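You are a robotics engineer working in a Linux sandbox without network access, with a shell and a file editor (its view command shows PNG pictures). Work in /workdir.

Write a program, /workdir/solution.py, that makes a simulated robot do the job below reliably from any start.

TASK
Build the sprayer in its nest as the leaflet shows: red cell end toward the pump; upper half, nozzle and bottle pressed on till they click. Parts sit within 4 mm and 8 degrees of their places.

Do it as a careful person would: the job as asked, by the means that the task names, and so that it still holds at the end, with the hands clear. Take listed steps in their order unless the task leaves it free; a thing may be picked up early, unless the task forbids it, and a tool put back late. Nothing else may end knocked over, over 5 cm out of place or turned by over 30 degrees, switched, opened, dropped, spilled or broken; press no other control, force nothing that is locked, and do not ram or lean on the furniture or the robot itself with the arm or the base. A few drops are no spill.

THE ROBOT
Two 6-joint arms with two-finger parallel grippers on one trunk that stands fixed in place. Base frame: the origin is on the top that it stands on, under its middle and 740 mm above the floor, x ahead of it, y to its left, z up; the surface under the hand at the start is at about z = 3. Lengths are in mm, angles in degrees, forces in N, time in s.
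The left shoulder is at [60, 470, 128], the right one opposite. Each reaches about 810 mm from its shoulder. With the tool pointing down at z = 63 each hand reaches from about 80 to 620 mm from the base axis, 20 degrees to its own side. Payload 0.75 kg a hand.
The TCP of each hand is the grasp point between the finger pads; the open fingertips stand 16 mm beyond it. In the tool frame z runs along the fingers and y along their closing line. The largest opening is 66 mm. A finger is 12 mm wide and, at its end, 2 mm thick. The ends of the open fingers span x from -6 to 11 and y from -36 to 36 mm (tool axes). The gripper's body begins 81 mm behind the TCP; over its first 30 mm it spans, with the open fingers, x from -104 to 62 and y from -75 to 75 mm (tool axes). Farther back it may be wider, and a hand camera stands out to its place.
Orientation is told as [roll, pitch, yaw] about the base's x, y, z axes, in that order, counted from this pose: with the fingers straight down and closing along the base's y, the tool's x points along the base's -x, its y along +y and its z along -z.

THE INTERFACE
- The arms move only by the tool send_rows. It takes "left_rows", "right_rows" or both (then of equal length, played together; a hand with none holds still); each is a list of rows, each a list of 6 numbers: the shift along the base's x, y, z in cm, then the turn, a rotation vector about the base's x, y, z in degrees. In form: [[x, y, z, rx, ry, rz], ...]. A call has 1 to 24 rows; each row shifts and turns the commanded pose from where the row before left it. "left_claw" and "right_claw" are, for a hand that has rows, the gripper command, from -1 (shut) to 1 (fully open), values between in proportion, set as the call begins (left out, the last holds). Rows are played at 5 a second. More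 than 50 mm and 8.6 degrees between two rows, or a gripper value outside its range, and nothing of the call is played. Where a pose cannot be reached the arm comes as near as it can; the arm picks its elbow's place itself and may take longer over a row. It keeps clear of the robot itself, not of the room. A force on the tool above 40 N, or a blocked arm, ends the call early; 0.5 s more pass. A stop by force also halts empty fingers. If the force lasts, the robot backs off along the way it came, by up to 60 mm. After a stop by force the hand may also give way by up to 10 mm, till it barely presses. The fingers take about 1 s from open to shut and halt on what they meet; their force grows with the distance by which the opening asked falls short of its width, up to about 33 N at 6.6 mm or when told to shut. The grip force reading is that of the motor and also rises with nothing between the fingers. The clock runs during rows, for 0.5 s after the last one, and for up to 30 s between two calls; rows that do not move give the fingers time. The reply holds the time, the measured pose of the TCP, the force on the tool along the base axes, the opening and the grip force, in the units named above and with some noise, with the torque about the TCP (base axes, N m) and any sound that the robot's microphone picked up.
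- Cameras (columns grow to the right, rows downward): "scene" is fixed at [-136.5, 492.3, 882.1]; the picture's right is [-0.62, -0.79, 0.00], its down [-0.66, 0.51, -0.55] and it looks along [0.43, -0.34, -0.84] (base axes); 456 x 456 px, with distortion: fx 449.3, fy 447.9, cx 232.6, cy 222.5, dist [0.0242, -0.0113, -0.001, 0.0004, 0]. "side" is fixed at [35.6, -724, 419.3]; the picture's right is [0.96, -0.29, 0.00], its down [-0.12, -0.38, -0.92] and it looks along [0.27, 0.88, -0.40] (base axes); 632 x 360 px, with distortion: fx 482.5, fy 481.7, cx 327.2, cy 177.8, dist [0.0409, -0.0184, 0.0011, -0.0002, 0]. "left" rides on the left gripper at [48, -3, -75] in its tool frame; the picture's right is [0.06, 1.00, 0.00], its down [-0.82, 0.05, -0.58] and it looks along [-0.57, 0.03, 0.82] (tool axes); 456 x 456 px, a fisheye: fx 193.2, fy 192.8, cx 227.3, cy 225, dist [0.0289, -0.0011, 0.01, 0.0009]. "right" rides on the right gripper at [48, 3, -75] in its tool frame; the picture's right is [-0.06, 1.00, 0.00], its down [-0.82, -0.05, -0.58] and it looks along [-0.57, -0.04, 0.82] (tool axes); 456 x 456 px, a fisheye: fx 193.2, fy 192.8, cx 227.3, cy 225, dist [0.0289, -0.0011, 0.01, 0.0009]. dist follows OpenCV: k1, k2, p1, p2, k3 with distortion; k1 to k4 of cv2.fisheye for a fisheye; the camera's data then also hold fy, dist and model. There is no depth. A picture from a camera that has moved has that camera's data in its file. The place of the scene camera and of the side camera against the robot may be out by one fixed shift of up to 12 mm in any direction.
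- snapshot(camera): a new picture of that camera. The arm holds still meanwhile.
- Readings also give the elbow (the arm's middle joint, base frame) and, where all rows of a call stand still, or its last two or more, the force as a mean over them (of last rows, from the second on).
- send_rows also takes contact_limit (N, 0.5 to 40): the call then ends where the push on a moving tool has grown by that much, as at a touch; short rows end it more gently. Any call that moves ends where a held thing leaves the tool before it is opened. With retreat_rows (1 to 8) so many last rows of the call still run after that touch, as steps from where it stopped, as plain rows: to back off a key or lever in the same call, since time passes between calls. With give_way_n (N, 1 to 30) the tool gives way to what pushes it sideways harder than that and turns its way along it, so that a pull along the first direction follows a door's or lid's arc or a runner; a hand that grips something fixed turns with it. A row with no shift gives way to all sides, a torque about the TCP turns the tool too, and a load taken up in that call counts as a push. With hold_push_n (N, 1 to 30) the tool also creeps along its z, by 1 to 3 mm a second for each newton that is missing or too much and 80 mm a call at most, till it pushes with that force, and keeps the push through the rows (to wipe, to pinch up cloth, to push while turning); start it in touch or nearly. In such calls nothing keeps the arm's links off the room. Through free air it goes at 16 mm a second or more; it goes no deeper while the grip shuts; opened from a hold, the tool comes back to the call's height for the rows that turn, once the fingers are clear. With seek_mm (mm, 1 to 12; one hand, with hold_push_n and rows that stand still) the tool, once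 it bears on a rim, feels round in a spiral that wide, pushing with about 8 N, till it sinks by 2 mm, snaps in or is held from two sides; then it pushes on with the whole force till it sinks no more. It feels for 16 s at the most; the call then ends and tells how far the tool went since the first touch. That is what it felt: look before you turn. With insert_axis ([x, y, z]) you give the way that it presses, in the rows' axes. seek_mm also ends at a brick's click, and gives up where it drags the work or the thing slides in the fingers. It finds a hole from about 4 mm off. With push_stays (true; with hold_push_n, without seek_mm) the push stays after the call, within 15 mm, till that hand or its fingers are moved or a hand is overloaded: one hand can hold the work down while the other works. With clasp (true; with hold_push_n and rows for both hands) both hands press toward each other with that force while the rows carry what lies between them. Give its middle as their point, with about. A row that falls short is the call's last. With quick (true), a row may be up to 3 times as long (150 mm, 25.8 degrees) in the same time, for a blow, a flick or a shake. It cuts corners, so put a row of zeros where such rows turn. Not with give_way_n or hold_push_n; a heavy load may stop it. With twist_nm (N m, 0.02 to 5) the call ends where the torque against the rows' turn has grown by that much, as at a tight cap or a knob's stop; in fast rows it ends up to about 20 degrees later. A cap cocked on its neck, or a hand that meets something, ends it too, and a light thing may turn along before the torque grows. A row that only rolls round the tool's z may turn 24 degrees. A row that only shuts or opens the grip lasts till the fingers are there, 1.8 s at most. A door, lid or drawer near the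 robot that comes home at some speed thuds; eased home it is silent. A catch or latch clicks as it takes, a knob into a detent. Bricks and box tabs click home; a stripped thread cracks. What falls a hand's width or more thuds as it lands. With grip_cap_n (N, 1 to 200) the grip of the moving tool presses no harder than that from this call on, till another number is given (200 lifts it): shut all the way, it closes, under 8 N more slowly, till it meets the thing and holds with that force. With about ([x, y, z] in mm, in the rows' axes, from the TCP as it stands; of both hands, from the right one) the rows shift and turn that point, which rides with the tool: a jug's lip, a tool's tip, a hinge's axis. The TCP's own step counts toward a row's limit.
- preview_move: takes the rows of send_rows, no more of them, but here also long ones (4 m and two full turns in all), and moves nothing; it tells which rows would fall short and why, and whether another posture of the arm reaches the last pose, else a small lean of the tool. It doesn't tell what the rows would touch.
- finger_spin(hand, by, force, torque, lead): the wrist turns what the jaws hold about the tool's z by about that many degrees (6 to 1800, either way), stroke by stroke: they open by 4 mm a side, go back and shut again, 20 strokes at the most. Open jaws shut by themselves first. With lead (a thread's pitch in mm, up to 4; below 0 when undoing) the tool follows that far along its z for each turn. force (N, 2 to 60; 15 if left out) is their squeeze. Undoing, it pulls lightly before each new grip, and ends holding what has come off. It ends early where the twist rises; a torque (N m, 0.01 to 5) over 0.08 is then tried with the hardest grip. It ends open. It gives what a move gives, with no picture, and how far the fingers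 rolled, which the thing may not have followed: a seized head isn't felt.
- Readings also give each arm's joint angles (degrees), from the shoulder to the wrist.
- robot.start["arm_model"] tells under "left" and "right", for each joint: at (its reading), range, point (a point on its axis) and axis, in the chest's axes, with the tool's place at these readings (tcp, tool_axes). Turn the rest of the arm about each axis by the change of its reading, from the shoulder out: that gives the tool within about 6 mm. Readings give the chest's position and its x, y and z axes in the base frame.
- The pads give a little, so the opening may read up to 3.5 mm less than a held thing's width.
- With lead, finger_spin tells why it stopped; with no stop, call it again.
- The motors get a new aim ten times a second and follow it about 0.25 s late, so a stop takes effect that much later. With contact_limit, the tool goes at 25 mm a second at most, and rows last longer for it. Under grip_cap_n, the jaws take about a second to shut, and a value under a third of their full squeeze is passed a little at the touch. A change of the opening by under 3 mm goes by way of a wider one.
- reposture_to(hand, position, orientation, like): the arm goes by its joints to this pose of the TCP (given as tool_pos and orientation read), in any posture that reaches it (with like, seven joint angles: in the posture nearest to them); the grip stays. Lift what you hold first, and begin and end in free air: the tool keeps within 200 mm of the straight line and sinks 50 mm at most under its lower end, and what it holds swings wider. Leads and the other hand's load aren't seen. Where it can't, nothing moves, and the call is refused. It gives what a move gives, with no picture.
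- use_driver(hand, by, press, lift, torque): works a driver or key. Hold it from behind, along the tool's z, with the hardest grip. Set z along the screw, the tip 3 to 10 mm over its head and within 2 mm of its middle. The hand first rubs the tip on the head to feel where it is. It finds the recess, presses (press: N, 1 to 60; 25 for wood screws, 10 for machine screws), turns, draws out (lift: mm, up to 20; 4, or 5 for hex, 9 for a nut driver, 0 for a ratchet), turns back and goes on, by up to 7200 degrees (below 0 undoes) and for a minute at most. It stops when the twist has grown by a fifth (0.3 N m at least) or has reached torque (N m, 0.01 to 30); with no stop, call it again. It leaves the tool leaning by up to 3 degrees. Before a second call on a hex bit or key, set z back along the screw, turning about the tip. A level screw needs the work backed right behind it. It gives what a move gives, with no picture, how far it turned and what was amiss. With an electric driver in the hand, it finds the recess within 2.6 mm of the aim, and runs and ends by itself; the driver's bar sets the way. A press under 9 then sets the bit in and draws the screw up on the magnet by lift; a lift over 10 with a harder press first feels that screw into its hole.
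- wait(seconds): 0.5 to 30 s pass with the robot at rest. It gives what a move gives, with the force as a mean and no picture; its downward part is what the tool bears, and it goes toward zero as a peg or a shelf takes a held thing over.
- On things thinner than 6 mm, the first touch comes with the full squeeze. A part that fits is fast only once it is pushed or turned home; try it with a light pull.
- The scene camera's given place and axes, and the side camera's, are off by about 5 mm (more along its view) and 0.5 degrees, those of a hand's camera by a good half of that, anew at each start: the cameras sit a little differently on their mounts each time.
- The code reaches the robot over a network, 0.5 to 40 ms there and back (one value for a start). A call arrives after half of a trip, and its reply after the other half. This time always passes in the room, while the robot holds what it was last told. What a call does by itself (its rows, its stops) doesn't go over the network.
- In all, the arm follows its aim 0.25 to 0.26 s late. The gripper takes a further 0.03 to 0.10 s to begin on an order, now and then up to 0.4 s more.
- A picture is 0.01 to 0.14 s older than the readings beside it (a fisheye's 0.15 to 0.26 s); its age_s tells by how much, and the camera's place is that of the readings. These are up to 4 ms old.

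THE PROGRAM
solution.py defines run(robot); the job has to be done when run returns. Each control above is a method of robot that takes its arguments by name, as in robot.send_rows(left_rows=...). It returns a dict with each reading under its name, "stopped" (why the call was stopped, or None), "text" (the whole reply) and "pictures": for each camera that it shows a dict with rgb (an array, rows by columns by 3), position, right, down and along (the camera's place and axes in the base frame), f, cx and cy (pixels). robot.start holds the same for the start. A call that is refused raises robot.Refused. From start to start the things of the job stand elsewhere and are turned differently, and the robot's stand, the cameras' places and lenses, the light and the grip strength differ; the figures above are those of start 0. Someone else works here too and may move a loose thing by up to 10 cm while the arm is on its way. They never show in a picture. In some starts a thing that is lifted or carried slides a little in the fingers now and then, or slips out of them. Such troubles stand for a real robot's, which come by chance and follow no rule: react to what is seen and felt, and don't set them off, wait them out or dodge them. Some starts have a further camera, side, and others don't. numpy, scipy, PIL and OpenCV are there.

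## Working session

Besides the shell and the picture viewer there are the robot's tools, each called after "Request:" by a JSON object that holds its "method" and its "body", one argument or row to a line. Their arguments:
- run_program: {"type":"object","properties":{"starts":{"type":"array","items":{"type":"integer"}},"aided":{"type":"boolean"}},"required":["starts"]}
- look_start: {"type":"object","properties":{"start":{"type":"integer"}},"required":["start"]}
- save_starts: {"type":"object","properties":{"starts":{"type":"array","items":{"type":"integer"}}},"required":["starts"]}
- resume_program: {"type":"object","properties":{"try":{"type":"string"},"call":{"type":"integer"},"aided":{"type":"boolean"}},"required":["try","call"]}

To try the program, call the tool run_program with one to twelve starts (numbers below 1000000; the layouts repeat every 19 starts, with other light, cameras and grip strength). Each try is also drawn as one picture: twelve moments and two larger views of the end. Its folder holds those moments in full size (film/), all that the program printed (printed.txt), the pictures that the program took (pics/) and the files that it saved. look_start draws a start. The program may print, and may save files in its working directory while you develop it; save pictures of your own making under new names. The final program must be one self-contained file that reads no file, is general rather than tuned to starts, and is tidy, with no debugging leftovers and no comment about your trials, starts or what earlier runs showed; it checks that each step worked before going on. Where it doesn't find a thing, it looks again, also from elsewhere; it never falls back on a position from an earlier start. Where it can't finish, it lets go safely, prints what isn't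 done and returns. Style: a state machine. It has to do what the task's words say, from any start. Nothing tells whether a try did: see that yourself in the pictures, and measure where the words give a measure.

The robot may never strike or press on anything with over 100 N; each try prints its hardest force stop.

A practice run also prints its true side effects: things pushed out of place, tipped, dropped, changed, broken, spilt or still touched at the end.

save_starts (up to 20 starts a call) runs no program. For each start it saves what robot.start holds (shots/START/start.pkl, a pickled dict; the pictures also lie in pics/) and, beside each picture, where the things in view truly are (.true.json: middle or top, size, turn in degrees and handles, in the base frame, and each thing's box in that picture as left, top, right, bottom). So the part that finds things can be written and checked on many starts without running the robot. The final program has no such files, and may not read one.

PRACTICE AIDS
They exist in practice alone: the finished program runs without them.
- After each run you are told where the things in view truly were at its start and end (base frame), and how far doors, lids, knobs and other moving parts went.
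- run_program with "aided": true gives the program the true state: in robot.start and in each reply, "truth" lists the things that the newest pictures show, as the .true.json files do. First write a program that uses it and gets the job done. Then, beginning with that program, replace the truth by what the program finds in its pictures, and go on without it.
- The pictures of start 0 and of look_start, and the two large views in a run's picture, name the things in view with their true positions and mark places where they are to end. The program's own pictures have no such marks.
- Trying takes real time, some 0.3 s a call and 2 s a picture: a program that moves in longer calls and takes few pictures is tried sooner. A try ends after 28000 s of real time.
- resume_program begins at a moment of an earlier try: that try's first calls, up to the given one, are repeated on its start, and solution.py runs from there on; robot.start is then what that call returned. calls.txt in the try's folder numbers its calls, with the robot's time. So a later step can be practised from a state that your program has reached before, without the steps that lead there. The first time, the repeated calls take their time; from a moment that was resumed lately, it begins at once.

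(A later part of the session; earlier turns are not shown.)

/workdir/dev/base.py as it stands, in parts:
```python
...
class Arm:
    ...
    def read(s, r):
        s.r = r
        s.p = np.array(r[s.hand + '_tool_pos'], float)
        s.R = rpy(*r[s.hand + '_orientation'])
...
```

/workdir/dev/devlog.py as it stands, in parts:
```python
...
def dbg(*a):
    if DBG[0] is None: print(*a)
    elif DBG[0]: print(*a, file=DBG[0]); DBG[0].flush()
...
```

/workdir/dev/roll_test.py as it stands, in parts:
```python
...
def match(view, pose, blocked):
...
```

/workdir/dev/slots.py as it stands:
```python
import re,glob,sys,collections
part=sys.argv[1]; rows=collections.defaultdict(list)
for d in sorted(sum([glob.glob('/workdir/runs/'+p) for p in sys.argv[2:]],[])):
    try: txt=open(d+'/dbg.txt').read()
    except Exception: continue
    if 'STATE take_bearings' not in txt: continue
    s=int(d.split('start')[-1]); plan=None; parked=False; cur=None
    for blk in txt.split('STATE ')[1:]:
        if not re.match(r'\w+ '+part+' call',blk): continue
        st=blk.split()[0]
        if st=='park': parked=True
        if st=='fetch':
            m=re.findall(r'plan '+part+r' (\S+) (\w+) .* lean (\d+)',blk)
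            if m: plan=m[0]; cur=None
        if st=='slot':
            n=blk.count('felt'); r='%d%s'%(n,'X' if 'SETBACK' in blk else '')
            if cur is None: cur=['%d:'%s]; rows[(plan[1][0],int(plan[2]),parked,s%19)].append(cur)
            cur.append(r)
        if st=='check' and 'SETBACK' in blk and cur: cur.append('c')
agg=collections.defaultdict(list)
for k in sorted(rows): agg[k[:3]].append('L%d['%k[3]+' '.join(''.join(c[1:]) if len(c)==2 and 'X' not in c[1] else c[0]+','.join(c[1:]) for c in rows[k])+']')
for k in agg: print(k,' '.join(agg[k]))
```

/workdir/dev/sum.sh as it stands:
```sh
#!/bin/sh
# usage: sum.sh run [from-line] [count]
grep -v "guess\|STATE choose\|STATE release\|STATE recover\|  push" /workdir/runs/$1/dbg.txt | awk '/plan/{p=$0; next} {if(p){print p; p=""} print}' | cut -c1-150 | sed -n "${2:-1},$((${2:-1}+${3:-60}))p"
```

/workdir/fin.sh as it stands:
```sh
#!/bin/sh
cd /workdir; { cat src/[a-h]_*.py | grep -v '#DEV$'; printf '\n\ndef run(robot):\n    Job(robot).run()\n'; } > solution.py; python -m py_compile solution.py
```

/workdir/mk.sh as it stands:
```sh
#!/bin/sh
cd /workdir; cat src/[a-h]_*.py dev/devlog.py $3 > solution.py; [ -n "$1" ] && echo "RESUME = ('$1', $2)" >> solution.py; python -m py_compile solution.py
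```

```bash
cd /workdir; for p in collar "muzzle plate" "switch panel"; do echo "== $p"; python dev/slots.py "$p" '066*' '071*'; done; sh dev/sum.sh 071_start241 1 45; grep -n -A36 "STATE slot muzzle" runs/071_start237/dbg.txt | cut -c1-150
```

```text
== collar
('r', 0, False) L1[1 1] L2[2] L5[1 1] L6[1 1] L8[1 1] L9[1] L10[2 1] L11[1 1] L12[1] L14[1]
('r', 10, False) L3[1] L4[1 1] L7[1] L13[1]
('r', 20, False) L7[1]
== muzzle plate
('r', 0, False) L1[1 1] L2[3] L3[2] L4[2 1] L5[5:5X,2 1] L6[1 1] L7[3 2] L8[1 2] L9[4] L10[2 2] L11[2 2] L12[1] L13[2] L14[2]
== switch panel
('l', 0, True) L1[1 1] L2[1] L4[1 1] L5[1 1] L6[2 1] L8[1 1] L9[1] L10[1 1] L11[1 1] L14[1]
('l', 10, True) L12[1]
('r', 20, False) L3[1] L7[1 2] L13[2]
STATE take_bearings nest call 0
   orient right 0.98 0.47 [179.05 -21.38]
   orient left 0.97 0.42 [178.28 -21.23]
STATE find lower half call 4
   look 7 l nest 0.75/0.83
   offset lower half [-21.5 255.9  -6.3   1.1  -2.   37.3] T [175, 196, 8] -53 2 [-6, 22]
STATE find cell call 7
   look 10 r nest 1.00/0.53
   plan cell 5.2 left [0 0 0] 9 lean 2 roll 0.0
STATE move_aside cell call 10
   plan cell 7.4 left [0 0 0] 9 lean 2 roll 0.0
   look 12 r nest 0.94/0.33 cell 0.84/0.95
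   look 14 r nest 0.95/0.25 cell 0.82/0.95
   settle 1 [ 0.3 -1.1  0.3 -0.5 -0.5 -0.1]
   settle 0 [-0.1  0.6 -3.9  0.   0.2 -0.2]
   gripped cell 12.9 [ 0.2  1.3  3.7 -0.5 -0.3  0.2]
   look 21 r nest 0.91/0.32 cell 0.69/0.61
STATE park cell call 21
   look 24 r nest 1.00/0.44 cell 0.75/0.61
   settle 1 [-1.2 -0.4 -3.1 -0.4 -0.1 -0.1]
   touch 0.0 F 11.3 9.53 lag 1.2
   plan pump 0.0 left [0 0 0] 9 lean 2 roll 0.0
STATE move_aside pump call 30
   plan pump 0.3 right [0 0 0] 9 lean 2 roll 0.0
   look 32 r nest 0.86/0.45 pump 0.14/0.94
SETBACK the pump is not where it was
STATE find pump call 34
   look 37 r nest 0.98/0.66
   plan pump 1.0 left [0 0 0] 9 lean 8 roll 0.0
STATE move_aside pump call 37
   plan pump 2.0 right [0 0 0] 9 lean 8 roll 0.0
   look 39 r nest 0.94/0.49 pump 0.81/1.00
   look 41 r nest 0.86/0.40 pump 0.79/1.00
   settle 0 [-0.8 -0.5 -0.6  0.2  0.1 -0.2]
   settle 0 [-0.4 -0.2 -0.4 -0.1  0.2  0.1]
   gripped pump 23.4 [-0.1 -0.3  0.2  0.2  0.  -0.1]
   look 48 r nest 0.89/0.40 pump 0.87/0.77
STATE park pump call 48
   look 50 r pump 0.79/0.76
   settle 1 [ 0.7  0.4  1.1  0.3 -0.   0.3]
   touch 5.8 F 1.9 10.33 lag 1.2
STATE find upper half call 61
   look 64 l nest 0.78/0.85
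   look 66 l 
STATE fetch lower half call 66
   plan lower half 0.7 left [-84.   13.7  -6.5] 10 lean 2 roll 0.0
281:STATE slot muzzle plate call 332
282-   look 334 r nest 0.90/0.29 lower half 0.68/0.46 muzzle plate 0.74/0.63
283-   look 337 r nest 0.92/0.24 lower half 0.75/0.42 muzzle plate 0.81/0.61
284-   settle 1 [ 0.4 -0.4 -5.1  0.3 -0.   0. ]
285-   touch 0.3 F 16.3 20.13 lag 1.7
286-   look 343 r nest 0.91/0.23 lower half 0.79/0.38 muzzle plate 0.90/0.63
287-   settle 5 [-0.3  0.3  0.3  0.3 -0.2 -0.1]
288-   touch 3.4 F -1.5 8.16 lag 1.3
289-   look 357 r nest 0.91/0.21 lower half 0.28/0.36 muzzle plate 0.76/0.62
290-   settle 1 [-0.1  0.2 -0.2  0.7 -0.4  0. ]
291-   touch 4.8 F 2.4 10.83 lag 1.5
292-   widened lower half 0 [0.24 0.32] [0.62 0.27]
293-   look 365 r nest 0.88/0.20 lower half 0.62/0.27 muzzle plate 0.94/0.61
294-   felt 2.57 -0.72
295-   offset muzzle plate [ 0.2 -1.   5.7 -0.  -0.1 -0.2] T [194, -68, 30] 1 89 [12, 48]
296-   look 368 r nest 0.92/0.22 lower half 0.74/0.36 muzzle plate 0.76/0.58
297-   settle 7 [ 0.5 -0.6 -1.   0.4 -0.6 -0.3]
298-   touch 5.2 F 1.4 8.54 lag 1.5
299-   look 382 r nest 0.86/0.21 lower half 0.50/0.35 muzzle plate 0.91/0.58
300-   felt 2.47 0.1
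301-   offset muzzle plate [0.2 2.5 5.6 0.2 0.  0.3] T [194, -64, 30] 2 90 [12, 48]
302-   look 385 r nest 0.88/0.24 lower half 0.80/0.35 muzzle plate 0.87/0.58
303-   settle 1 [-0.2  0.1 -1.1  0.8 -0.3 -0.4]
304-   touch 5.5 F 1.8 11.38 lag 1.5
305-   look 393 r nest 0.88/0.21 lower half 0.66/0.26 muzzle plate 0.82/0.58
306-   felt 2.66 -0.2
307-   offset muzzle plate [ 0.1 -1.6  5.9 -0.4  0.4 -0. ] T [194, -68, 30] 1 89 [12, 49]
308-   look 396 r nest 0.90/0.23 lower half 0.79/0.36 muzzle plate 0.91/0.58
309-   settle 5 [-0.6 -0.3 -0.9  0.7 -0.5 -0.2]
310-   touch 7.4 F -0.6 8.01 lag 1.2
311-   look 410 r nest 0.92/0.19 lower half 0.64/0.32 muzzle plate 0.92/0.58
312-   felt 0.54 2.12
313-   offset muzzle plate [-0.2  1.1  3.5 -0.7  0.5  0.1] T [194, -66, 28] 1 88 [10, 47]
314-STATE release muzzle plate call 410
315-STATE check muzzle plate call 414
316-   look 415 r nest 0.88/0.50 lower half 0.46/0.50 muzzle plate 0.80/0.69
317-   look 417 r nest 0.91/0.46 lower half 0.68/0.55 muzzle plate 0.72/0.92
```

```bash
cd /workdir; ./fin.sh; awk 'length>120{print FILENAME": "FNR": "length}' solution.py; rm -rf src_072; cp -r src src_072; ./mk.sh
```

```text
(no output)
```

Request:
{"method": "run_program", "body": {
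  "starts": [243,244,245,246,247,248,249,251,252,256,260,261],
  "aided": true
}}

```text
start 243: the program ran to its end; ended at 543 s after 139 calls; force stops 0; side effects: none; picture: runs/072_start243/film.png
truly, at the start (base frame, mm): lower housing half middle [141.0, 260.0, 8.0], turned -71.0 degrees; sprayer pump middle [200.0, -77.0, 20.0], turned 127.0 degrees; purple battery cell middle [267.0, -357.0, 7.0], turned -45.0 degrees; flanged bottle collar middle [180.0, -211.0, 20.0], turned -90.0 degrees; black-keyed switch panel middle [345.0, -175.0, 23.0], turned 0.0 degrees; muzzle plate middle [345.0, -251.0, 23.0], turned 0.0 degrees; upper housing half middle [505.0, 313.0, 10.0], turned 22.0 degrees; spray nozzle middle [284.0, -277.0, 15.0], turned 0.0 degrees; sprayer bottle middle [189.0, -272.0, 24.0], turned -90.0 degrees; sprayer leaflet middle [519.0, -96.0, 133.0], turned -86.0 degrees
truly, at the end (base frame, mm): lower housing half middle [235.0, 30.0, 18.0], turned -90.0 degrees; sprayer pump middle [200.0, -77.0, 20.0], turned 127.0 degrees; purple battery cell middle [267.0, -357.0, 7.0], turned -45.0 degrees; flanged bottle collar middle [180.0, -211.0, 20.0], turned -90.0 degrees; black-keyed switch panel middle [345.0, -175.0, 23.0], turned 0.0 degrees; muzzle plate middle [345.0, -251.0, 23.0], turned 0.0 degrees; upper housing half middle [505.0, 313.0, 10.0], turned 22.0 degrees; spray nozzle middle [284.0, -277.0, 15.0], turned 0.0 degrees; sprayer bottle middle [189.0, -272.0, 24.0], turned -90.0 degrees; sprayer leaflet middle [519.0, -96.0, 133.0], turned -86.0 degrees
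Setback: the cell lies where no hand can take it
Setback: the cell lies where no hand can take it
Setback: the cell lies where no hand can take it
Setback: the cell lies where no hand can take it
Setback: the cell lies where no hand can take it
Setback: the cell lies where no hand can take it
Setback: the cell lies where no hand can take it
Setback: the cell lies where no hand can take it
Setback: the cell lies where no hand can take it
Setback: the cell lies where no hand can take it
Setback: the cell lies where no hand can take it
Setback: the cell lies where no hand can take it
Not done: cell, pump, collar, muzzle plate, switch panel, upper half, nozzle, bottle

start 244: the program ran to its end; ended at 616 s after 453 calls; force stops 0; side effects: none; picture: runs/072_start244/film.png
truly, at the start (base frame, mm): lower housing half middle [222.0, 252.0, 8.0], turned -76.0 degrees; sprayer pump middle [269.0, -192.0, 18.0], turned 89.0 degrees; purple battery cell middle [344.0, -112.0, 11.0], turned -134.0 degrees; flanged bottle collar middle [180.0, -211.0, 20.0], turned -90.0 degrees; black-keyed switch panel middle [345.0, -175.0, 23.0], turned 0.0 degrees; muzzle plate middle [345.0, -251.0, 23.0], turned 0.0 degrees; upper housing half middle [479.0, 363.0, 10.0], turned 97.0 degrees; spray nozzle middle [284.0, -277.0, 15.0], turned 0.0 degrees; sprayer bottle middle [189.0, -272.0, 24.0], turned -90.0 degrees; sprayer leaflet middle [521.0, -76.0, 133.0], turned -89.0 degrees
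truly, at the end (base frame, mm): lower housing half middle [234.0, 31.0, 18.0], turned -89.0 degrees; sprayer pump middle [293.0, 29.0, 28.0], turned -89.0 degrees; purple battery cell middle [193.0, 112.0, 23.0], turned -90.0 degrees; flanged bottle collar middle [267.0, -26.0, 28.0], turned -89.0 degrees; black-keyed switch panel middle [292.0, 126.0, 28.0], turned 1.0 degrees; muzzle plate middle [295.0, -67.0, 28.0], turned 1.0 degrees; upper housing half middle [234.0, 31.0, 38.0], turned -89.0 degrees; spray nozzle middle [295.0, -76.0, 27.0], turned -1.0 degrees; sprayer bottle middle [222.0, -27.0, 27.0], turned -89.0 degrees; sprayer leaflet middle [521.0, -76.0, 133.0], turned -89.0 degrees
The sprayer is built.

start 245: the program ran to its end; ended at 969 s after 668 calls; force stops 0; side effects: none; picture: runs/072_start245/film.png
truly, at the start (base frame, mm): lower housing half middle [277.0, 322.0, 8.0], turned -112.0 degrees; sprayer pump middle [357.0, 67.0, 20.0], turned 143.0 degrees; purple battery cell middle [440.0, -129.0, 13.0], turned -79.0 degrees; flanged bottle collar middle [280.0, -211.0, 20.0], turned -90.0 degrees; black-keyed switch panel middle [445.0, -175.0, 23.0], turned 0.0 degrees; muzzle plate middle [445.0, -251.0, 23.0], turned 0.0 degrees; upper housing half middle [527.0, 366.0, 10.0], turned -89.0 degrees; spray nozzle middle [384.0, -277.0, 15.0], turned 0.0 degrees; sprayer bottle middle [289.0, -272.0, 24.0], turned -90.0 degrees; sprayer leaflet middle [610.0, -74.0, 133.0], turned -86.0 degrees
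truly, at the end (base frame, mm): lower housing half middle [334.0, 30.0, 18.0], turned -89.0 degrees; sprayer pump middle [393.0, 28.0, 28.0], turned -89.0 degrees; purple battery cell middle [293.0, 109.0, 23.0], turned -90.0 degrees; flanged bottle collar middle [367.0, -28.0, 28.0], turned -90.0 degrees; black-keyed switch panel middle [392.0, 124.0, 28.0], turned 1.0 degrees; muzzle plate middle [394.0, -68.0, 28.0], turned 0.0 degrees; upper housing half middle [333.0, 30.0, 38.0], turned -90.0 degrees; spray nozzle middle [394.0, -77.0, 28.0], turned -1.0 degrees; sprayer bottle middle [321.0, -28.0, 27.0], turned -90.0 degrees
Setback: the cell is not where it was
Setback: the pump is not where it was
The sprayer is built.

start 246: the program ran to its end; ended at 4979 s after 3777 calls; force stops 0; side effects: none; picture: runs/072_start246/film.png
truly, at the start (base frame, mm): lower housing half middle [314.0, 220.0, 8.0], turned -117.0 degrees; sprayer pump middle [425.0, -482.0, 12.0], turned -144.0 degrees; purple battery cell middle [218.0, -239.0, 13.0], turned 59.0 degrees; flanged bottle collar middle [280.0, -311.0, 20.0], turned -90.0 degrees; black-keyed switch panel middle [445.0, -274.0, 23.0], turned 0.0 degrees; muzzle plate middle [445.0, -351.0, 23.0], turned 0.0 degrees; upper housing half middle [590.0, 349.0, 10.0], turned -153.0 degrees; spray nozzle middle [385.0, -377.0, 15.0], turned 0.0 degrees; sprayer bottle middle [289.0, -372.0, 24.0], turned -90.0 degrees; sprayer leaflet middle [605.0, -201.0, 133.0], turned -88.0 degrees
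truly, at the end (base frame, mm): lower housing half middle [334.0, -71.0, 18.0], turned -89.0 degrees; sprayer pump middle [393.0, -73.0, 28.0], turned -89.0 degrees; purple battery cell middle [294.0, 9.0, 23.0], turned -89.0 degrees; flanged bottle collar middle [367.0, -128.0, 28.0], turned -89.0 degrees; black-keyed switch panel middle [393.0, 26.0, 28.0], turned -12.0 degrees; muzzle plate middle [394.0, -169.0, 28.0], turned 0.0 degrees; upper housing half middle [334.0, -70.0, 40.0], turned -89.0 degrees; spray nozzle middle [385.0, -377.0, 15.0], turned 0.0 degrees; sprayer bottle middle [289.0, -372.0, 24.0], turned -90.0 degrees; sprayer leaflet middle [605.0, -201.0, 133.0], turned -88.0 degrees
truly, parts that move: door lever turns from 0 (shut) to 40 (open) degrees: -0 at the start, -0 to -0 on the way, -0 at the end
Setback: the upper half does not go down on the lower one
Setback: the upper half has not clicked
Setback: the upper half has not clicked
Setback: the upper half has not clicked
Setback: the upper half has not clicked
Setback: the upper half has not clicked
Setback: the upper half has not clicked
Setback: the upper half has not clicked
Setback: the upper half has not clicked
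Setback: the upper half has not clicked
Setback: the upper half has not clicked
Setback: the upper half has not clicked
Not done: upper half, nozzle, bottle

start 247: the program ran to its end; ended at 1061 s after 784 calls; force stops 0; side effects: none; picture: runs/072_start247/film.png
truly, at the start (base frame, mm): lower housing half middle [160.0, 267.0, 8.0], turned -68.0 degrees; sprayer pump middle [370.0, -110.0, 12.0], turned -8.0 degrees; purple battery cell middle [309.0, 49.0, 15.0], turned -113.0 degrees; flanged bottle collar middle [230.0, -211.0, 20.0], turned -90.0 degrees; black-keyed switch panel middle [395.0, -174.0, 23.0], turned 0.0 degrees; muzzle plate middle [395.0, -251.0, 23.0], turned 0.0 degrees; upper housing half middle [445.0, 387.0, 10.0], turned -85.0 degrees; spray nozzle middle [334.0, -277.0, 15.0], turned 0.0 degrees; sprayer bottle middle [239.0, -272.0, 24.0], turned -90.0 degrees; sprayer leaflet middle [552.0, -105.0, 133.0], turned -88.0 degrees
truly, at the end (base frame, mm): lower housing half middle [284.0, 29.0, 18.0], turned -89.0 degrees; sprayer pump middle [343.0, 27.0, 28.0], turned -89.0 degrees; purple battery cell middle [244.0, 110.0, 23.0], turned -90.0 degrees; flanged bottle collar middle [317.0, -29.0, 28.0], turned -90.0 degrees; black-keyed switch panel middle [342.0, 123.0, 28.0], turned 1.0 degrees; muzzle plate middle [344.0, -70.0, 28.0], turned 1.0 degrees; upper housing half middle [283.0, 29.0, 38.0], turned -90.0 degrees; spray nozzle middle [344.0, -79.0, 27.0], turned 0.0 degrees; sprayer bottle middle [271.0, -29.0, 27.0], turned -90.0 degrees; sprayer leaflet middle [552.0, -105.0, 133.0], turned -88.0 degrees
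truly, parts that move: door lever turns from 0 (shut) to 40 (open) degrees: -0 at the start, -0 to -0 on the way, -0 at the end
Setback: the pump does not lie in the fingers as it should
Setback: the left arm was stopped: stopped in row 1 (left hand): the held thing left the tool; the commanded pose is now the measured one
Setback: the upper half is not where it was
The sprayer is built.

start 248: the program ran to its end; ended at 648 s after 467 calls; force stops 0; side effects: none; picture: runs/072_start248/film.png
truly, at the start (base frame, mm): lower housing half middle [142.0, 186.0, 8.0], turned -64.0 degrees; sprayer pump middle [96.0, -175.0, 12.0], turned 114.0 degrees; purple battery cell middle [303.0, -473.0, 7.0], turned -128.0 degrees; flanged bottle collar middle [230.0, -261.0, 20.0], turned -90.0 degrees; black-keyed switch panel middle [395.0, -224.0, 23.0], turned 0.0 degrees; muzzle plate middle [395.0, -301.0, 23.0], turned 0.0 degrees; upper housing half middle [470.0, 399.0, 10.0], turned 76.0 degrees; spray nozzle middle [334.0, -327.0, 15.0], turned 0.0 degrees; sprayer bottle middle [239.0, -322.0, 24.0], turned -90.0 degrees; sprayer leaflet middle [560.0, -90.0, 133.0], turned -92.0 degrees
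truly, at the end (base frame, mm): lower housing half middle [284.0, -20.0, 18.0], turned -89.0 degrees; purple battery cell middle [244.0, 60.0, 23.0], turned -91.0 degrees; flanged bottle collar middle [317.0, -78.0, 28.0], turned -91.0 degrees; black-keyed switch panel middle [342.0, 74.0, 28.0], turned 1.0 degrees; muzzle plate middle [344.0, -119.0, 28.0], turned 1.0 degrees; upper housing half middle [283.0, -20.0, 38.0], turned -90.0 degrees; spray nozzle middle [344.0, -128.0, 27.0], turned 1.0 degrees; sprayer bottle middle [271.0, -77.0, 27.0], turned -91.0 degrees; sprayer leaflet middle [560.0, -90.0, 133.0], turned -92.0 degrees
Setback: the upper half is not where it was
The sprayer is built.

start 249: the program ran to its end; ended at 722 s after 550 calls; force stops 0; side effects: none; picture: runs/072_start249/film.png
truly, at the start (base frame, mm): lower housing half middle [178.0, 266.0, 8.0], turned -66.0 degrees; sprayer pump middle [124.0, -123.0, 12.0], turned 116.0 degrees; purple battery cell middle [299.0, 98.0, 15.0], turned 109.0 degrees; flanged bottle collar middle [230.0, -261.0, 20.0], turned -90.0 degrees; black-keyed switch panel middle [395.0, -225.0, 23.0], turned 0.0 degrees; muzzle plate middle [395.0, -301.0, 23.0], turned 0.0 degrees; upper housing half middle [492.0, 354.0, 10.0], turned 136.0 degrees; spray nozzle middle [334.0, -327.0, 15.0], turned 0.0 degrees; sprayer bottle middle [239.0, -322.0, 24.0], turned -90.0 degrees; sprayer leaflet middle [573.0, -178.0, 133.0], turned -93.0 degrees
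truly, at the end (base frame, mm): lower housing half middle [284.0, -19.0, 18.0], turned -89.0 degrees; sprayer pump middle [343.0, -24.0, 28.0], turned -89.0 degrees; purple battery cell middle [245.0, 60.0, 23.0], turned -87.0 degrees; flanged bottle collar middle [317.0, -77.0, 28.0], turned -90.0 degrees; black-keyed switch panel middle [342.0, 75.0, 28.0], turned 1.0 degrees; muzzle plate middle [344.0, -118.0, 28.0], turned 1.0 degrees; upper housing half middle [283.0, -19.0, 38.0], turned -90.0 degrees; spray nozzle middle [344.0, -127.0, 27.0], turned 0.0 degrees; sprayer bottle middle [271.0, -77.0, 27.0], turned -90.0 degrees; sprayer leaflet middle [573.0, -178.0, 133.0], turned -93.0 degrees
truly, parts that move: door lever turns from 0 (shut) to 40 (open) degrees: -0 at the start, -0 to -0 on the way, -0 at the end
The sprayer is built.

start 251: the program ran to its end; ended at 659 s after 499 calls; force stops 0; side effects: none; picture: runs/072_start251/film.png
truly, at the start (base frame, mm): lower housing half middle [136.0, 232.0, 8.0], turned -82.0 degrees; sprayer pump middle [136.0, -8.0, 20.0], turned 155.0 degrees; purple battery cell middle [240.0, -54.0, 15.0], turned 10.0 degrees; flanged bottle collar middle [180.0, -261.0, 20.0], turned -90.0 degrees; black-keyed switch panel middle [345.0, -225.0, 23.0], turned 0.0 degrees; muzzle plate middle [345.0, -301.0, 23.0], turned 0.0 degrees; upper housing half middle [389.0, 254.0, 10.0], turned -8.0 degrees; spray nozzle middle [284.0, -327.0, 15.0], turned 0.0 degrees; sprayer bottle middle [189.0, -322.0, 24.0], turned -90.0 degrees; sprayer leaflet middle [513.0, -187.0, 133.0], turned -87.0 degrees
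truly, at the end (base frame, mm): lower housing half middle [234.0, -18.0, 18.0], turned -89.0 degrees; sprayer pump middle [293.0, -21.0, 28.0], turned -89.0 degrees; purple battery cell middle [194.0, 61.0, 23.0], turned -89.0 degrees; flanged bottle collar middle [267.0, -76.0, 28.0], turned -90.0 degrees; black-keyed switch panel middle [292.0, 76.0, 28.0], turned 0.0 degrees; muzzle plate middle [294.0, -117.0, 28.0], turned 1.0 degrees; upper housing half middle [233.0, -18.0, 38.0], turned -90.0 degrees; spray nozzle middle [294.0, -127.0, 27.0], turned 0.0 degrees; sprayer bottle middle [221.0, -76.0, 27.0], turned -90.0 degrees; sprayer leaflet middle [513.0, -187.0, 133.0], turned -87.0 degrees
The sprayer is built.

start 252: the program ran to its end; ended at 1032 s after 736 calls; force stops 0; side effects: none; picture: runs/072_start252/film.png
truly, at the start (base frame, mm): lower housing half middle [367.0, 294.0, 8.0], turned -101.0 degrees; sprayer pump middle [370.0, -22.0, 20.0], turned 140.0 degrees; purple battery cell middle [227.0, -377.0, 7.0], turned 74.0 degrees; flanged bottle collar middle [280.0, -211.0, 20.0], turned -90.0 degrees; black-keyed switch panel middle [445.0, -174.0, 23.0], turned 0.0 degrees; muzzle plate middle [445.0, -251.0, 23.0], turned 0.0 degrees; upper housing half middle [644.0, 303.0, 10.0], turned 29.0 degrees; spray nozzle middle [384.0, -277.0, 15.0], turned 0.0 degrees; sprayer bottle middle [289.0, -272.0, 24.0], turned -90.0 degrees; sprayer leaflet middle [634.0, -70.0, 133.0], turned -90.0 degrees
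truly, at the end (base frame, mm): lower housing half middle [334.0, 31.0, 18.0], turned -89.0 degrees; sprayer pump middle [393.0, 29.0, 28.0], turned -89.0 degrees; purple battery cell middle [292.0, 110.0, 23.0], turned -89.0 degrees; flanged bottle collar middle [367.0, -27.0, 28.0], turned -90.0 degrees; black-keyed switch panel middle [392.0, 125.0, 28.0], turned 1.0 degrees; muzzle plate middle [395.0, -68.0, 28.0], turned 1.0 degrees; upper housing half middle [333.0, 31.0, 38.0], turned -89.0 degrees; spray nozzle middle [395.0, -77.0, 28.0], turned 0.0 degrees; sprayer bottle middle [321.0, -27.0, 27.0], turned -90.0 degrees
Setback: the pump is not where it was
The sprayer is built.

start 256: the program ran to its end; ended at 1139 s after 789 calls; force stops 0; side effects: none; picture: runs/072_start256/film.png
truly, at the start (base frame, mm): lower housing half middle [21.0, 251.0, 8.0], turned -69.0 degrees; sprayer pump middle [149.0, -106.0, 15.0], turned 28.0 degrees; purple battery cell middle [120.0, 7.0, 15.0], turned 76.0 degrees; flanged bottle collar middle [80.0, -211.0, 20.0], turned -90.0 degrees; black-keyed switch panel middle [245.0, -175.0, 23.0], turned 0.0 degrees; muzzle plate middle [245.0, -251.0, 23.0], turned 0.0 degrees; upper housing half middle [351.0, 405.0, 10.0], turned -139.0 degrees; spray nozzle middle [184.0, -277.0, 15.0], turned 0.0 degrees; sprayer bottle middle [89.0, -272.0, 24.0], turned -90.0 degrees; sprayer leaflet middle [424.0, -98.0, 133.0], turned -90.0 degrees
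truly, at the end (base frame, mm): lower housing half middle [134.0, 30.0, 18.0], turned -89.0 degrees; sprayer pump middle [193.0, 28.0, 28.0], turned -89.0 degrees; purple battery cell middle [94.0, 109.0, 23.0], turned -89.0 degrees; flanged bottle collar middle [167.0, -27.0, 28.0], turned -90.0 degrees; black-keyed switch panel middle [192.0, 125.0, 28.0], turned 1.0 degrees; muzzle plate middle [195.0, -68.0, 28.0], turned 1.0 degrees; upper housing half middle [134.0, 30.0, 38.0], turned -89.0 degrees; spray nozzle middle [195.0, -77.0, 27.0], turned 0.0 degrees; sprayer bottle middle [121.0, -27.0, 27.0], turned -91.0 degrees; sprayer leaflet middle [424.0, -98.0, 133.0], turned -90.0 degrees
truly, parts that move: door lever turns from 0 (shut) to 40 (open) degrees: -0 at the start, -0 to -0 on the way, -0 at the end
Setback: the lower half has swung in the fingers
Setback: the pump does not lie in the fingers as it should
Setback: the left arm was stopped: stopped in row 1 (left hand): the held thing left the tool; the commanded pose is now the measured one
Setback: the left arm was stopped: stopped in row 5 (left hand): the held thing left the tool; the commanded pose is now the measured one
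The sprayer is built.

start 260: the program ran to its end; ended at 751 s after 576 calls; force stops 0; side effects: none; picture: runs/072_start260/film.png
truly, at the start (base frame, mm): lower housing half middle [175.0, 196.0, 8.0], turned -53.0 degrees; sprayer pump middle [119.0, -49.0, 20.0], turned -68.0 degrees; purple battery cell middle [172.0, 33.0, 15.0], turned 86.0 degrees; flanged bottle collar middle [130.0, -261.0, 20.0], turned -90.0 degrees; black-keyed switch panel middle [295.0, -224.0, 23.0], turned 0.0 degrees; muzzle plate middle [295.0, -301.0, 23.0], turned 0.0 degrees; upper housing half middle [437.0, 384.0, 10.0], turned 104.0 degrees; spray nozzle middle [234.0, -327.0, 15.0], turned 0.0 degrees; sprayer bottle middle [139.0, -322.0, 24.0], turned -90.0 degrees; sprayer leaflet middle [454.0, -139.0, 133.0], turned -85.0 degrees
truly, at the end (base frame, mm): lower housing half middle [184.0, -20.0, 18.0], turned -89.0 degrees; sprayer pump middle [243.0, -20.0, 28.0], turned -90.0 degrees; purple battery cell middle [145.0, 59.0, 23.0], turned -89.0 degrees; flanged bottle collar middle [217.0, -78.0, 28.0], turned -91.0 degrees; black-keyed switch panel middle [243.0, 74.0, 28.0], turned 1.0 degrees; muzzle plate middle [244.0, -119.0, 28.0], turned 1.0 degrees; upper housing half middle [184.0, -20.0, 38.0], turned -90.0 degrees; spray nozzle middle [244.0, -128.0, 27.0], turned 0.0 degrees; sprayer bottle middle [171.0, -77.0, 27.0], turned -91.0 degrees; sprayer leaflet middle [454.0, -139.0, 133.0], turned -85.0 degrees
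truly, parts that move: door lever turns from 0 (shut) to 40 (open) degrees: -0 at the start, -0 to -0 on the way, -0 at the end
The sprayer is built.

start 261: the program ran to its end; ended at 907 s after 598 calls; force stops 0; side effects: none; picture: runs/072_start261/film.png
truly, at the start (base frame, mm): lower housing half middle [219.0, 317.0, 8.0], turned -98.0 degrees; sprayer pump middle [267.0, -96.0, 20.0], turned -116.0 degrees; purple battery cell middle [181.0, -362.0, 7.0], turned -112.0 degrees; flanged bottle collar middle [180.0, -211.0, 20.0], turned -90.0 degrees; black-keyed switch panel middle [345.0, -175.0, 23.0], turned 0.0 degrees; muzzle plate middle [345.0, -251.0, 23.0], turned 0.0 degrees; upper housing half middle [468.0, 330.0, 10.0], turned 22.0 degrees; spray nozzle middle [284.0, -277.0, 15.0], turned 0.0 degrees; sprayer bottle middle [189.0, -272.0, 24.0], turned -90.0 degrees; sprayer leaflet middle [498.0, -26.0, 133.0], turned -87.0 degrees
truly, at the end (base frame, mm): lower housing half middle [234.0, 30.0, 18.0], turned -89.0 degrees; sprayer pump middle [293.0, 28.0, 28.0], turned -89.0 degrees; flanged bottle collar middle [267.0, -28.0, 28.0], turned -91.0 degrees; black-keyed switch panel middle [292.0, 124.0, 28.0], turned 1.0 degrees; muzzle plate middle [295.0, -69.0, 28.0], turned 1.0 degrees; upper housing half middle [234.0, 30.0, 38.0], turned -89.0 degrees; spray nozzle middle [295.0, -78.0, 27.0], turned -1.0 degrees; sprayer bottle middle [221.0, -27.0, 27.0], turned -91.0 degrees; sprayer leaflet middle [498.0, -26.0, 133.0], turned -87.0 degrees
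truly, parts that move: door lever turns from 0 (shut) to 40 (open) degrees: -0 at the start, -0 to -0 on the way, -0 at the end
Setback: the lower half has swung in the fingers
The sprayer is built.
```

```bash
cd /workdir; sh dev/sum.sh 072_start243 1 48; grep -c . runs/072_start246/dbg.txt; grep -n "STATE\|SETBACK" runs/072_start246/dbg.txt | grep -v choose | sed -n 22,52p; grep -h END runs/072*/dbg.txt
```

```text
STATE take_bearings nest call 0
   orient right 0.94 0.53 [238.92  25.37]
   orient left 0.99 0.57 [234.77  29.59]
STATE find lower half call 4
   look 7 l nest 0.70/0.44
   offset lower half [-94.9 254.1  -6.8   0.1  -2.6  19.1] T [141, 260, 8] -71 2 [-6, 22]
STATE find cell call 7
   look 9 l nest 0.93/0.67
   look 11 l nest 0.89/0.74
   look 14 r nest 1.00/0.45
   look 17 l nest 0.97/0.44
   look 19 l nest 0.84/0.64
   look 22 r nest 1.00/0.58
   look 24 r nest 1.00/0.57
   look 27 l nest 0.90/0.19
   look 29 l nest 0.70/0.61
   look 31 l nest 0.85/0.25
   look 34 r nest 0.92/0.81
STATE fetch lower half call 34
   plan lower half 3.6 left [-84.   13.7  -6.5] 10 lean 3 roll 0.0
   look 37 l nest 1.00/0.09 lower half 0.76/0.62
   look 39 l lower half 0.76/0.62
   settle 1 [-0.5 -0.7  1.3 -0.2  0.  -0.3]
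   settle 1 [ 0.3 -0.1 -0.1  0.  -0.2  0.1]
   gripped lower half 14.0 [-0.  -0.4 -0.5  0.2 -0.1 -0.2]
   look 47 l nest 1.00/0.09 lower half 0.75/0.47
STATE lay lower half call 47
   look 49 l nest 0.74/0.11 lower half 0.61/0.47
   look 52 l nest 0.74/0.11 lower half 0.71/0.47
   settle 0 [ 0.  -0.6  3.2 -0.5  0.2  0.2]
   look 54 l nest 0.78/0.10 lower half 0.77/0.45
   settle 2 [-0.4 -0.2  0.2 -0.3  0.1 -0.2]
   touch 8.5 F 5.3 11.77 lag 1.7
   look 64 l nest 1.00/0.08 lower half 0.74/0.47
   offset lower half [ 0.4  0.8  0.5  0.4 -0.2 -0.1] T [235, 30, 18] -90 0 [8, 28]
STATE check lower half call 68
   look 70 l nest 0.85/0.48 lower half 0.95/0.88
   offset lower half [ 0.8  0.6  1.8 -0.2 -0.5 -0.1] T [235, 30, 18] -90 0 [8, 28]
   plan cell 1.3 right [0 0 0] 9 lean 11 roll 0.0
STATE fetch cell call 70
SETBACK the cell lies where no hand can take it
STATE inspect cell call 72
   look 74 l nest 0.86/0.50 lower half 0.87/0.83
STATE find cell call 74
   look 77 r nest 0.79/0.27
   offset cell [  70.2 -467.   -14.7    0.    -0.1   44.7] T [267, -357, 7] -45 0 [0, 14]
   plan cell 1.7 right [0 0 0] 9 lean 10 roll 0.0
STATE fetch cell call 77
SETBACK the cell lies where no hand can take it
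1609
435:STATE release muzzle plate call 255
436:STATE check muzzle plate call 259
441:STATE fetch switch panel call 263
456:STATE slot switch panel call 276
473:STATE release switch panel call 324
474:STATE check switch panel call 328
478:STATE inspect upper half call 329
485:STATE fetch upper half call 331
493:STATE close upper half call 348
537:SETBACK the upper half does not go down on the lower one
538:STATE recover upper half call 444
539:STATE park upper half call 448
544:STATE inspect upper half call 463
553:STATE fetch upper half call 466
561:STATE close upper half call 480
605:STATE release upper half call 587
606:STATE check upper half call 591
607:STATE press upper half call 591
623:SETBACK the upper half has not clicked
624:STATE recover upper half call 669
626:STATE move_aside upper half call 671
634:STATE park upper half call 685
639:STATE inspect upper half call 698
649:STATE fetch upper half call 703
657:STATE close upper half call 718
666:STATE release upper half call 737
667:STATE check upper half call 741
668:STATE press upper half call 741
726:SETBACK the upper half has not clicked
727:STATE recover upper half call 988
729:STATE move_aside upper half call 990
END calls 140 real 2564 cpu 2055
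END calls 454 real 530 cpu 41
END calls 669 real 847 cpu 94
END calls 3778 real 4418 cpu 275
END calls 785 real 960 cpu 103
END calls 468 real 561 cpu 48
END calls 551 real 609 cpu 38
END calls 500 real 538 cpu 32
END calls 737 real 880 cpu 104
END calls 790 real 979 cpu 125
END calls 577 real 615 cpu 38
END calls 599 real 1101 cpu 325
```

```bash
cd /workdir; sed -n '441,484p;544,552p;639,648p' runs/072_start246/dbg.txt | grep -v "plan\|settle" | cut -c1-150; grep "offset switch" runs/072_start246/dbg.txt | tail -8 | cut -c1-150
```

```text
STATE fetch switch panel call 263
   look 265 r nest 0.97/0.31 lower half 0.04/0.15 switch panel 0.83/1.00
   widened switch panel 0 [0.69 1.  ] [0.86 1.  ]
   look 267 r nest 0.96/0.25 lower half 0.00/0.12 switch panel 0.86/1.00
   gripped switch panel 5.1 [ 1.3 -0.3 -0.6  0.   0.2 -0.1]
   look 276 r nest 0.97/0.28 switch panel 0.90/0.68
STATE slot switch panel call 276
   look 278 r nest 0.70/0.18 lower half 0.50/0.38 switch panel 1.00/0.72
   look 281 r nest 0.40/0.12 lower half 0.53/0.34 switch panel 1.00/0.72
   touch 12.9 F -2.1 8.32 lag 1.7
   look 298 r nest 0.59/0.11 lower half 0.79/0.37 switch panel 1.00/0.68
   touch 3.5 F -3.2 7.13 lag 1.4
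   look 308 r nest 0.34/0.09 lower half 0.77/0.35 switch panel 1.00/0.64
   felt 2.94 -5.44
   offset switch panel [ 1.3  1.1  1.8  0.3  0.1 -0.2] T [393, 26, 30] 0 91 [13, 48]
   look 311 r nest 0.36/0.12 lower half 0.79/0.34 switch panel 0.96/0.74
   touch 3.7 F -2.0 6.54 lag 1.4
   look 324 r nest 0.73/0.10 lower half 0.81/0.34 switch panel 1.00/0.64
   felt 2.6 0.34
   offset switch panel [ 1.3  1.1  1.8  0.6  0.  -0. ] T [392, 26, 30] 1 91 [13, 48]
STATE release switch panel call 324
STATE check switch panel call 328
   look 329 r nest 0.54/0.17 lower half 0.84/0.52 switch panel 0.99/0.92
   offset switch panel [ 1.1  1.6  1.4  0.1 -0.2  0. ] T [392, 27, 30] 1 91 [13, 48]
STATE choose switch panel call 329
STATE inspect upper half call 329
   look 331 r nest 0.93/0.34 lower half 0.90/0.82 cell 1.00/1.00 pump 0.90/1.00 collar 0.77/0.94 muzzle plate 0.91/0.22
   offset cell [ 0.3  0.1 -0.4 -0.  -0.2  0. ] T [295, 10, 23] -90 72 [14, 32]
   offset pump [ 2.6  0.5  0.  -0.  -0.3 -0.4] T [392, -75, 28] -90 0 [16, 40]
   offset collar [-0.2 -0.6  0.2  0.   0.   0.2] T [365, -128, 28] -90 90 [14, 42]
   offset muzzle plate [-0.8 -0.2 -0.2  0.1  0.1  0.1] T [391, -169, 29] 0 90 [8, 50]
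STATE choose upper half call 331
STATE inspect upper half call 463
   widened muzzle plate 0 [0.67 0.21] [0.89 0.21]
   look 466 r nest 0.97/0.36 lower half 0.89/0.80 cell 1.00/1.00 pump 0.97/1.00 collar 0.70/0.97 muzzle plate 0.89/0.21 switch panel 0.67/0.46
   offset cell [-0.2  0.1 -0.3 -0.  -0.6 -0.1] T [295, 11, 23] -89 72 [14, 32]
   offset pump [ 3.3  0.  -0.3 -0.  -0.3 -0.5] T [393, -72, 28] -90 0 [16, 40]
   offset collar [-0.7 -1.9  0.1  0.   0.3 -0.3] T [367, -126, 28] -89 90 [13, 42]
   offset muzzle plate [-0.6 -1.  -0.3 -1.  -0.2 -0.1] T [394, -167, 28] 1 90 [11, 45]
   offset switch panel [ 0.6 -2.3  0.4  0.1 -0.1 -0.8] T [393, 24, 28] 2 119 [11, 46]
STATE choose upper half call 466
STATE inspect upper half call 698
   look 701 r nest 0.87/0.36 lower half 0.88/0.82 cell 1.00/1.00 pump 0.96/1.00 collar 0.77/0.94 muzzle plate 0.73/0.16 switch panel 0.27/0.58
   offset cell [-0.   0.2 -0.5 -0.  -0.2 -0. ] T [296, 11, 23] -90 72 [14, 32]
   offset pump [ 2.1  0.1 -0.4 -0.  -0.1 -0.5] T [394, -72, 28] -90 0 [16, 40]
   offset collar [-0.3 -0.3  0.   0.   0.1  0.1] T [367, -126, 28] -90 90 [14, 42]
   offset muzzle plate [-0.5 -0.2 -0.2 -0.1  0.  -0. ] T [394, -167, 28] 0 90 [11, 45]
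   widened switch panel 0 [0.66 0.53] [0.95 0.54]
   look 703 r nest 0.95/0.44 lower half 0.79/0.64 switch panel 0.95/0.54
   offset switch panel [ 1.5  0.2 -0.9 -0.9  3.8 -5.3] T [394, 29, 26] -11 175 [19, 33]
STATE choose upper half call 703
   offset switch panel [ 1.3  0.4 -0.9  0.5  3.4 -5.7] T [395, 27, 26] -12 175 [19, 33]
   offset switch panel [ 0.7  0.2  0.2 -0.   0.5 -0.7] T [395, 27, 26] -11 176 [20, 33]
   offset switch panel [ 1.5  0.4 -0.8 -2.3  4.1 -4.7] T [395, 28, 26] -11 175 [19, 33]
   offset switch panel [ 0.6  0.3  0.2 -0.1  0.6 -0.9] T [393, 26, 26] -13 176 [20, 33]
   offset switch panel [ 0.6  0.5  0.4 -0.1  0.5 -0.7] T [395, 27, 26] -12 175 [19, 33]
   offset switch panel [ 1.5  0.9 -1.1 -0.3  4.2 -5.4] T [395, 28, 26] -13 175 [19, 33]
   offset switch panel [ 1.   2.3  2.  -7.9  4.6 -5.4] T [395, 28, 26] -12 176 [20, 33]
   offset switch panel [ 0.7  0.7  0.5 -0.1  0.6 -0.8] T [395, 28, 26] -12 176 [20, 33]
```

```bash
cd /workdir; cat > dev/felt.py <<'E'
import re,glob,sys,collections,numpy as np
rows=[]
for d in sorted(glob.glob('/workdir/runs/0[5-7]*')):
    try: txt=open(d+'/dbg.txt').read()
    except Exception: continue
    if int(d.split('/')[-1][:3])<int(sys.argv[1]): continue
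    for blk in txt.split('STATE ')[1:]:
        m=re.match(r'slot (.*) call',blk)
        if not m: continue
        for k,f in enumerate(re.finditer(r'felt (\S+) (\S+)\n\s+offset .*?\[(.*?)\] T \[(.*?)\] (\S+) (\S+) \[(.*?)\]',blk)):
            off=np.array(f[3].split(),float); c=np.array(f[4].split(','),float); ft=np.array(f[7].split(','),float)
            rows.append(dict(run=d.split('/')[-1],part=m[1],k=k,proud=float(f[1]),sunk=float(f[2]),off=off,z=c[2],c=c,ft=ft))
def rule(r,veto=9):
    a=r['off'][0 if r['part']=='collar' else 1]
    s=[abs(r['proud'])<.8,r['k']>0 and abs(r['sunk']-2.2)<.75,abs(a)<1.2,r['off'][2]<2.3]
    return np.hypot(*r['off'][:2])<3.2 and sum(s)>1 and bool(r['k'] or abs(r['proud'])<1.3),s,a
for part in ('collar','muzzle plate','switch panel'):
    R=[r for r in rows if r['part']==part]
    print(part,len(R),collections.Counter((r['z'],bool(rule(r)[0])) for r in R))
    print('  in: proud',np.percentile([r['proud'] for r in R if r['z']<=28],[0,2,10,50,90,98,100]).round(1),' out:',np.percentile([r['proud'] for r in R if r['z']>=30],[0,2,10,50,90,98,100]).round(1))
    for r in R:
        ok,s,a=rule(r)
        if ok and (r['z']>=29 or r['proud']>1.3) or (not ok and r['z']<=28 and r['k']>0 and len(sys.argv)>2): print('   ',r['run'],'k',r['k'],'z',r['z'],'ok' if ok else 'no','proud',r['proud'],'sunk',r['sunk'],'a',a,'oz',r['off'][2])
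E
python dev/felt.py 54
```

```text
collar 159 Counter({(np.float64(28.0), True): 88, (np.float64(31.0), False): 24, (np.float64(28.0), False): 14, (np.float64(33.0), False): 12, (np.float64(34.0), False): 8, (np.float64(32.0), False): 6, (np.float64(37.0), False): 2, (np.float64(35.0), False): 2, (np.float64(30.0), False): 1, (np.float64(38.0), False): 1, (np.float64(36.0), False): 1})
  in: proud [-5.5 -5.4 -0.9 -0.3  0.2  0.9  1.5]  out: [-2.   1.2  2.6  3.6  6.8  7.4  9.2]
muzzle plate 196 Counter({(np.float64(28.0), True): 64, (np.float64(30.0), False): 47, (np.float64(29.0), True): 25, (np.float64(31.0), False): 24, (np.float64(28.0), False): 17, (np.float64(29.0), False): 15, (np.float64(25.0), False): 2, (np.float64(32.0), False): 2})
  in: proud [-8.3 -1.8 -0.4  0.   0.5  3.8  4. ]  out: [-6.5 -3.3  0.8  2.3  3.9  4.2  5.9]
    054_start95 k 0 z 29.0 ok proud 0.36 sunk 1.49 a -0.9 oz 4.1
    054_start96 k 3 z 29.0 ok proud 1.56 sunk 2.26 a 0.3 oz 2.7
    054_start98 k 4 z 29.0 ok proud -0.87 sunk 1.49 a -0.1 oz 8.0
    054_start98 k 2 z 29.0 ok proud 0.51 sunk 1.62 a -1.8 oz 7.4
    054_start98 k 4 z 29.0 ok proud 0.53 sunk 1.72 a -1.5 oz 7.1
    054_start98 k 1 z 29.0 ok proud 0.6 sunk 1.69 a 0.3 oz 6.8
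    055_start109 k 1 z 29.0 ok proud 0.45 sunk 1.62 a -1.2 oz 7.1
    055_start110 k 1 z 28.0 ok proud 2.09 sunk -0.52 a 0.6 oz 2.0
    055_start113 k 1 z 29.0 ok proud 0.1 sunk -0.34 a 0.4 oz 4.8
    057_start118 k 1 z 29.0 ok proud 0.22 sunk 2.17 a 0.3 oz 5.1
    057_start120 k 3 z 29.0 ok proud 0.68 sunk 2.16 a 0.4 oz 2.7
    057_start121 k 0 z 29.0 ok proud 0.08 sunk 1.77 a -0.1 oz 4.5
    059_start127 k 1 z 29.0 ok proud 0.2 sunk 1.8 a -1.7 oz 4.1
    059_start129 k 3 z 28.0 ok proud 1.7 sunk 2.27 a 0.7 oz 1.5
    059_start130 k 0 z 29.0 ok proud -0.01 sunk 1.86 a 0.0 oz 2.7
    059_start133 k 0 z 29.0 ok proud 0.08 sunk 1.77 a -0.1 oz 2.9
    059_start142 k 2 z 29.0 ok proud -4.97 sunk 1.86 a -0.5 oz 6.5
    064_start202 k 0 z 29.0 ok proud -0.19 sunk 2.04 a 0.8 oz 6.9
    064_start211 k 0 z 29.0 ok proud 0.58 sunk 1.27 a -0.2 oz 2.6
    066_start215 k 0 z 29.0 ok proud 0.29 sunk 1.56 a -1.6 oz 1.8
    066_start219 k 1 z 29.0 ok proud 0.22 sunk 2.16 a -1.3 oz 3.1
    071_start236 k 1 z 29.0 ok proud 0.34 sunk 1.09 a 0.3 oz 1.6
    071_start242 k 1 z 29.0 ok proud 0.11 sunk 1.1 a -0.4 oz 2.4
    072_start248 k 0 z 29.0 ok proud 0.17 sunk 1.68 a 0.7 oz 4.7
    072_start251 k 0 z 29.0 ok proud 0.23 sunk 1.62 a 0.2 oz 5.6
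    072_start260 k 1 z 29.0 ok proud 0.52 sunk 2.02 a -0.8 oz 3.6
    072_start261 k 0 z 29.0 ok proud 0.33 sunk 1.52 a -0.2 oz 5.1
switch panel 125 Counter({(np.float64(28.0), True): 80, (np.float64(30.0), False): 31, (np.float64(29.0), True): 3, (np.float64(28.0), False): 3, (np.float64(25.0), False): 3, (np.float64(30.0), True): 2, (np.float64(26.0), False): 1, (np.float64(32.0), False): 1, (np.float64(25.0), True): 1})
  in: proud [-2.9 -2.5  0.1  0.5  0.9  2.1  5.3]  out: [2.3 2.4 2.5 2.9 3.1 3.7 4.3]
    055_start109 k 1 z 29.0 ok proud 1.39 sunk 1.5 a -0.1 oz 0.1
    055_start97 k 1 z 29.0 ok proud 0.97 sunk 2.04 a -1.5 oz -1.4
    057_start120 k 1 z 30.0 ok proud 3.06 sunk 0.04 a -0.2 oz 1.3
    059_start125 k 1 z 28.0 ok proud 5.29 sunk -0.52 a 0.2 oz 1.0
    059_start129 k 0 z 29.0 ok proud 1.01 sunk -3.51 a -1.1 oz 1.0
    072_start246 k 1 z 30.0 ok proud 2.6 sunk 0.34 a 1.1 oz 1.8
```

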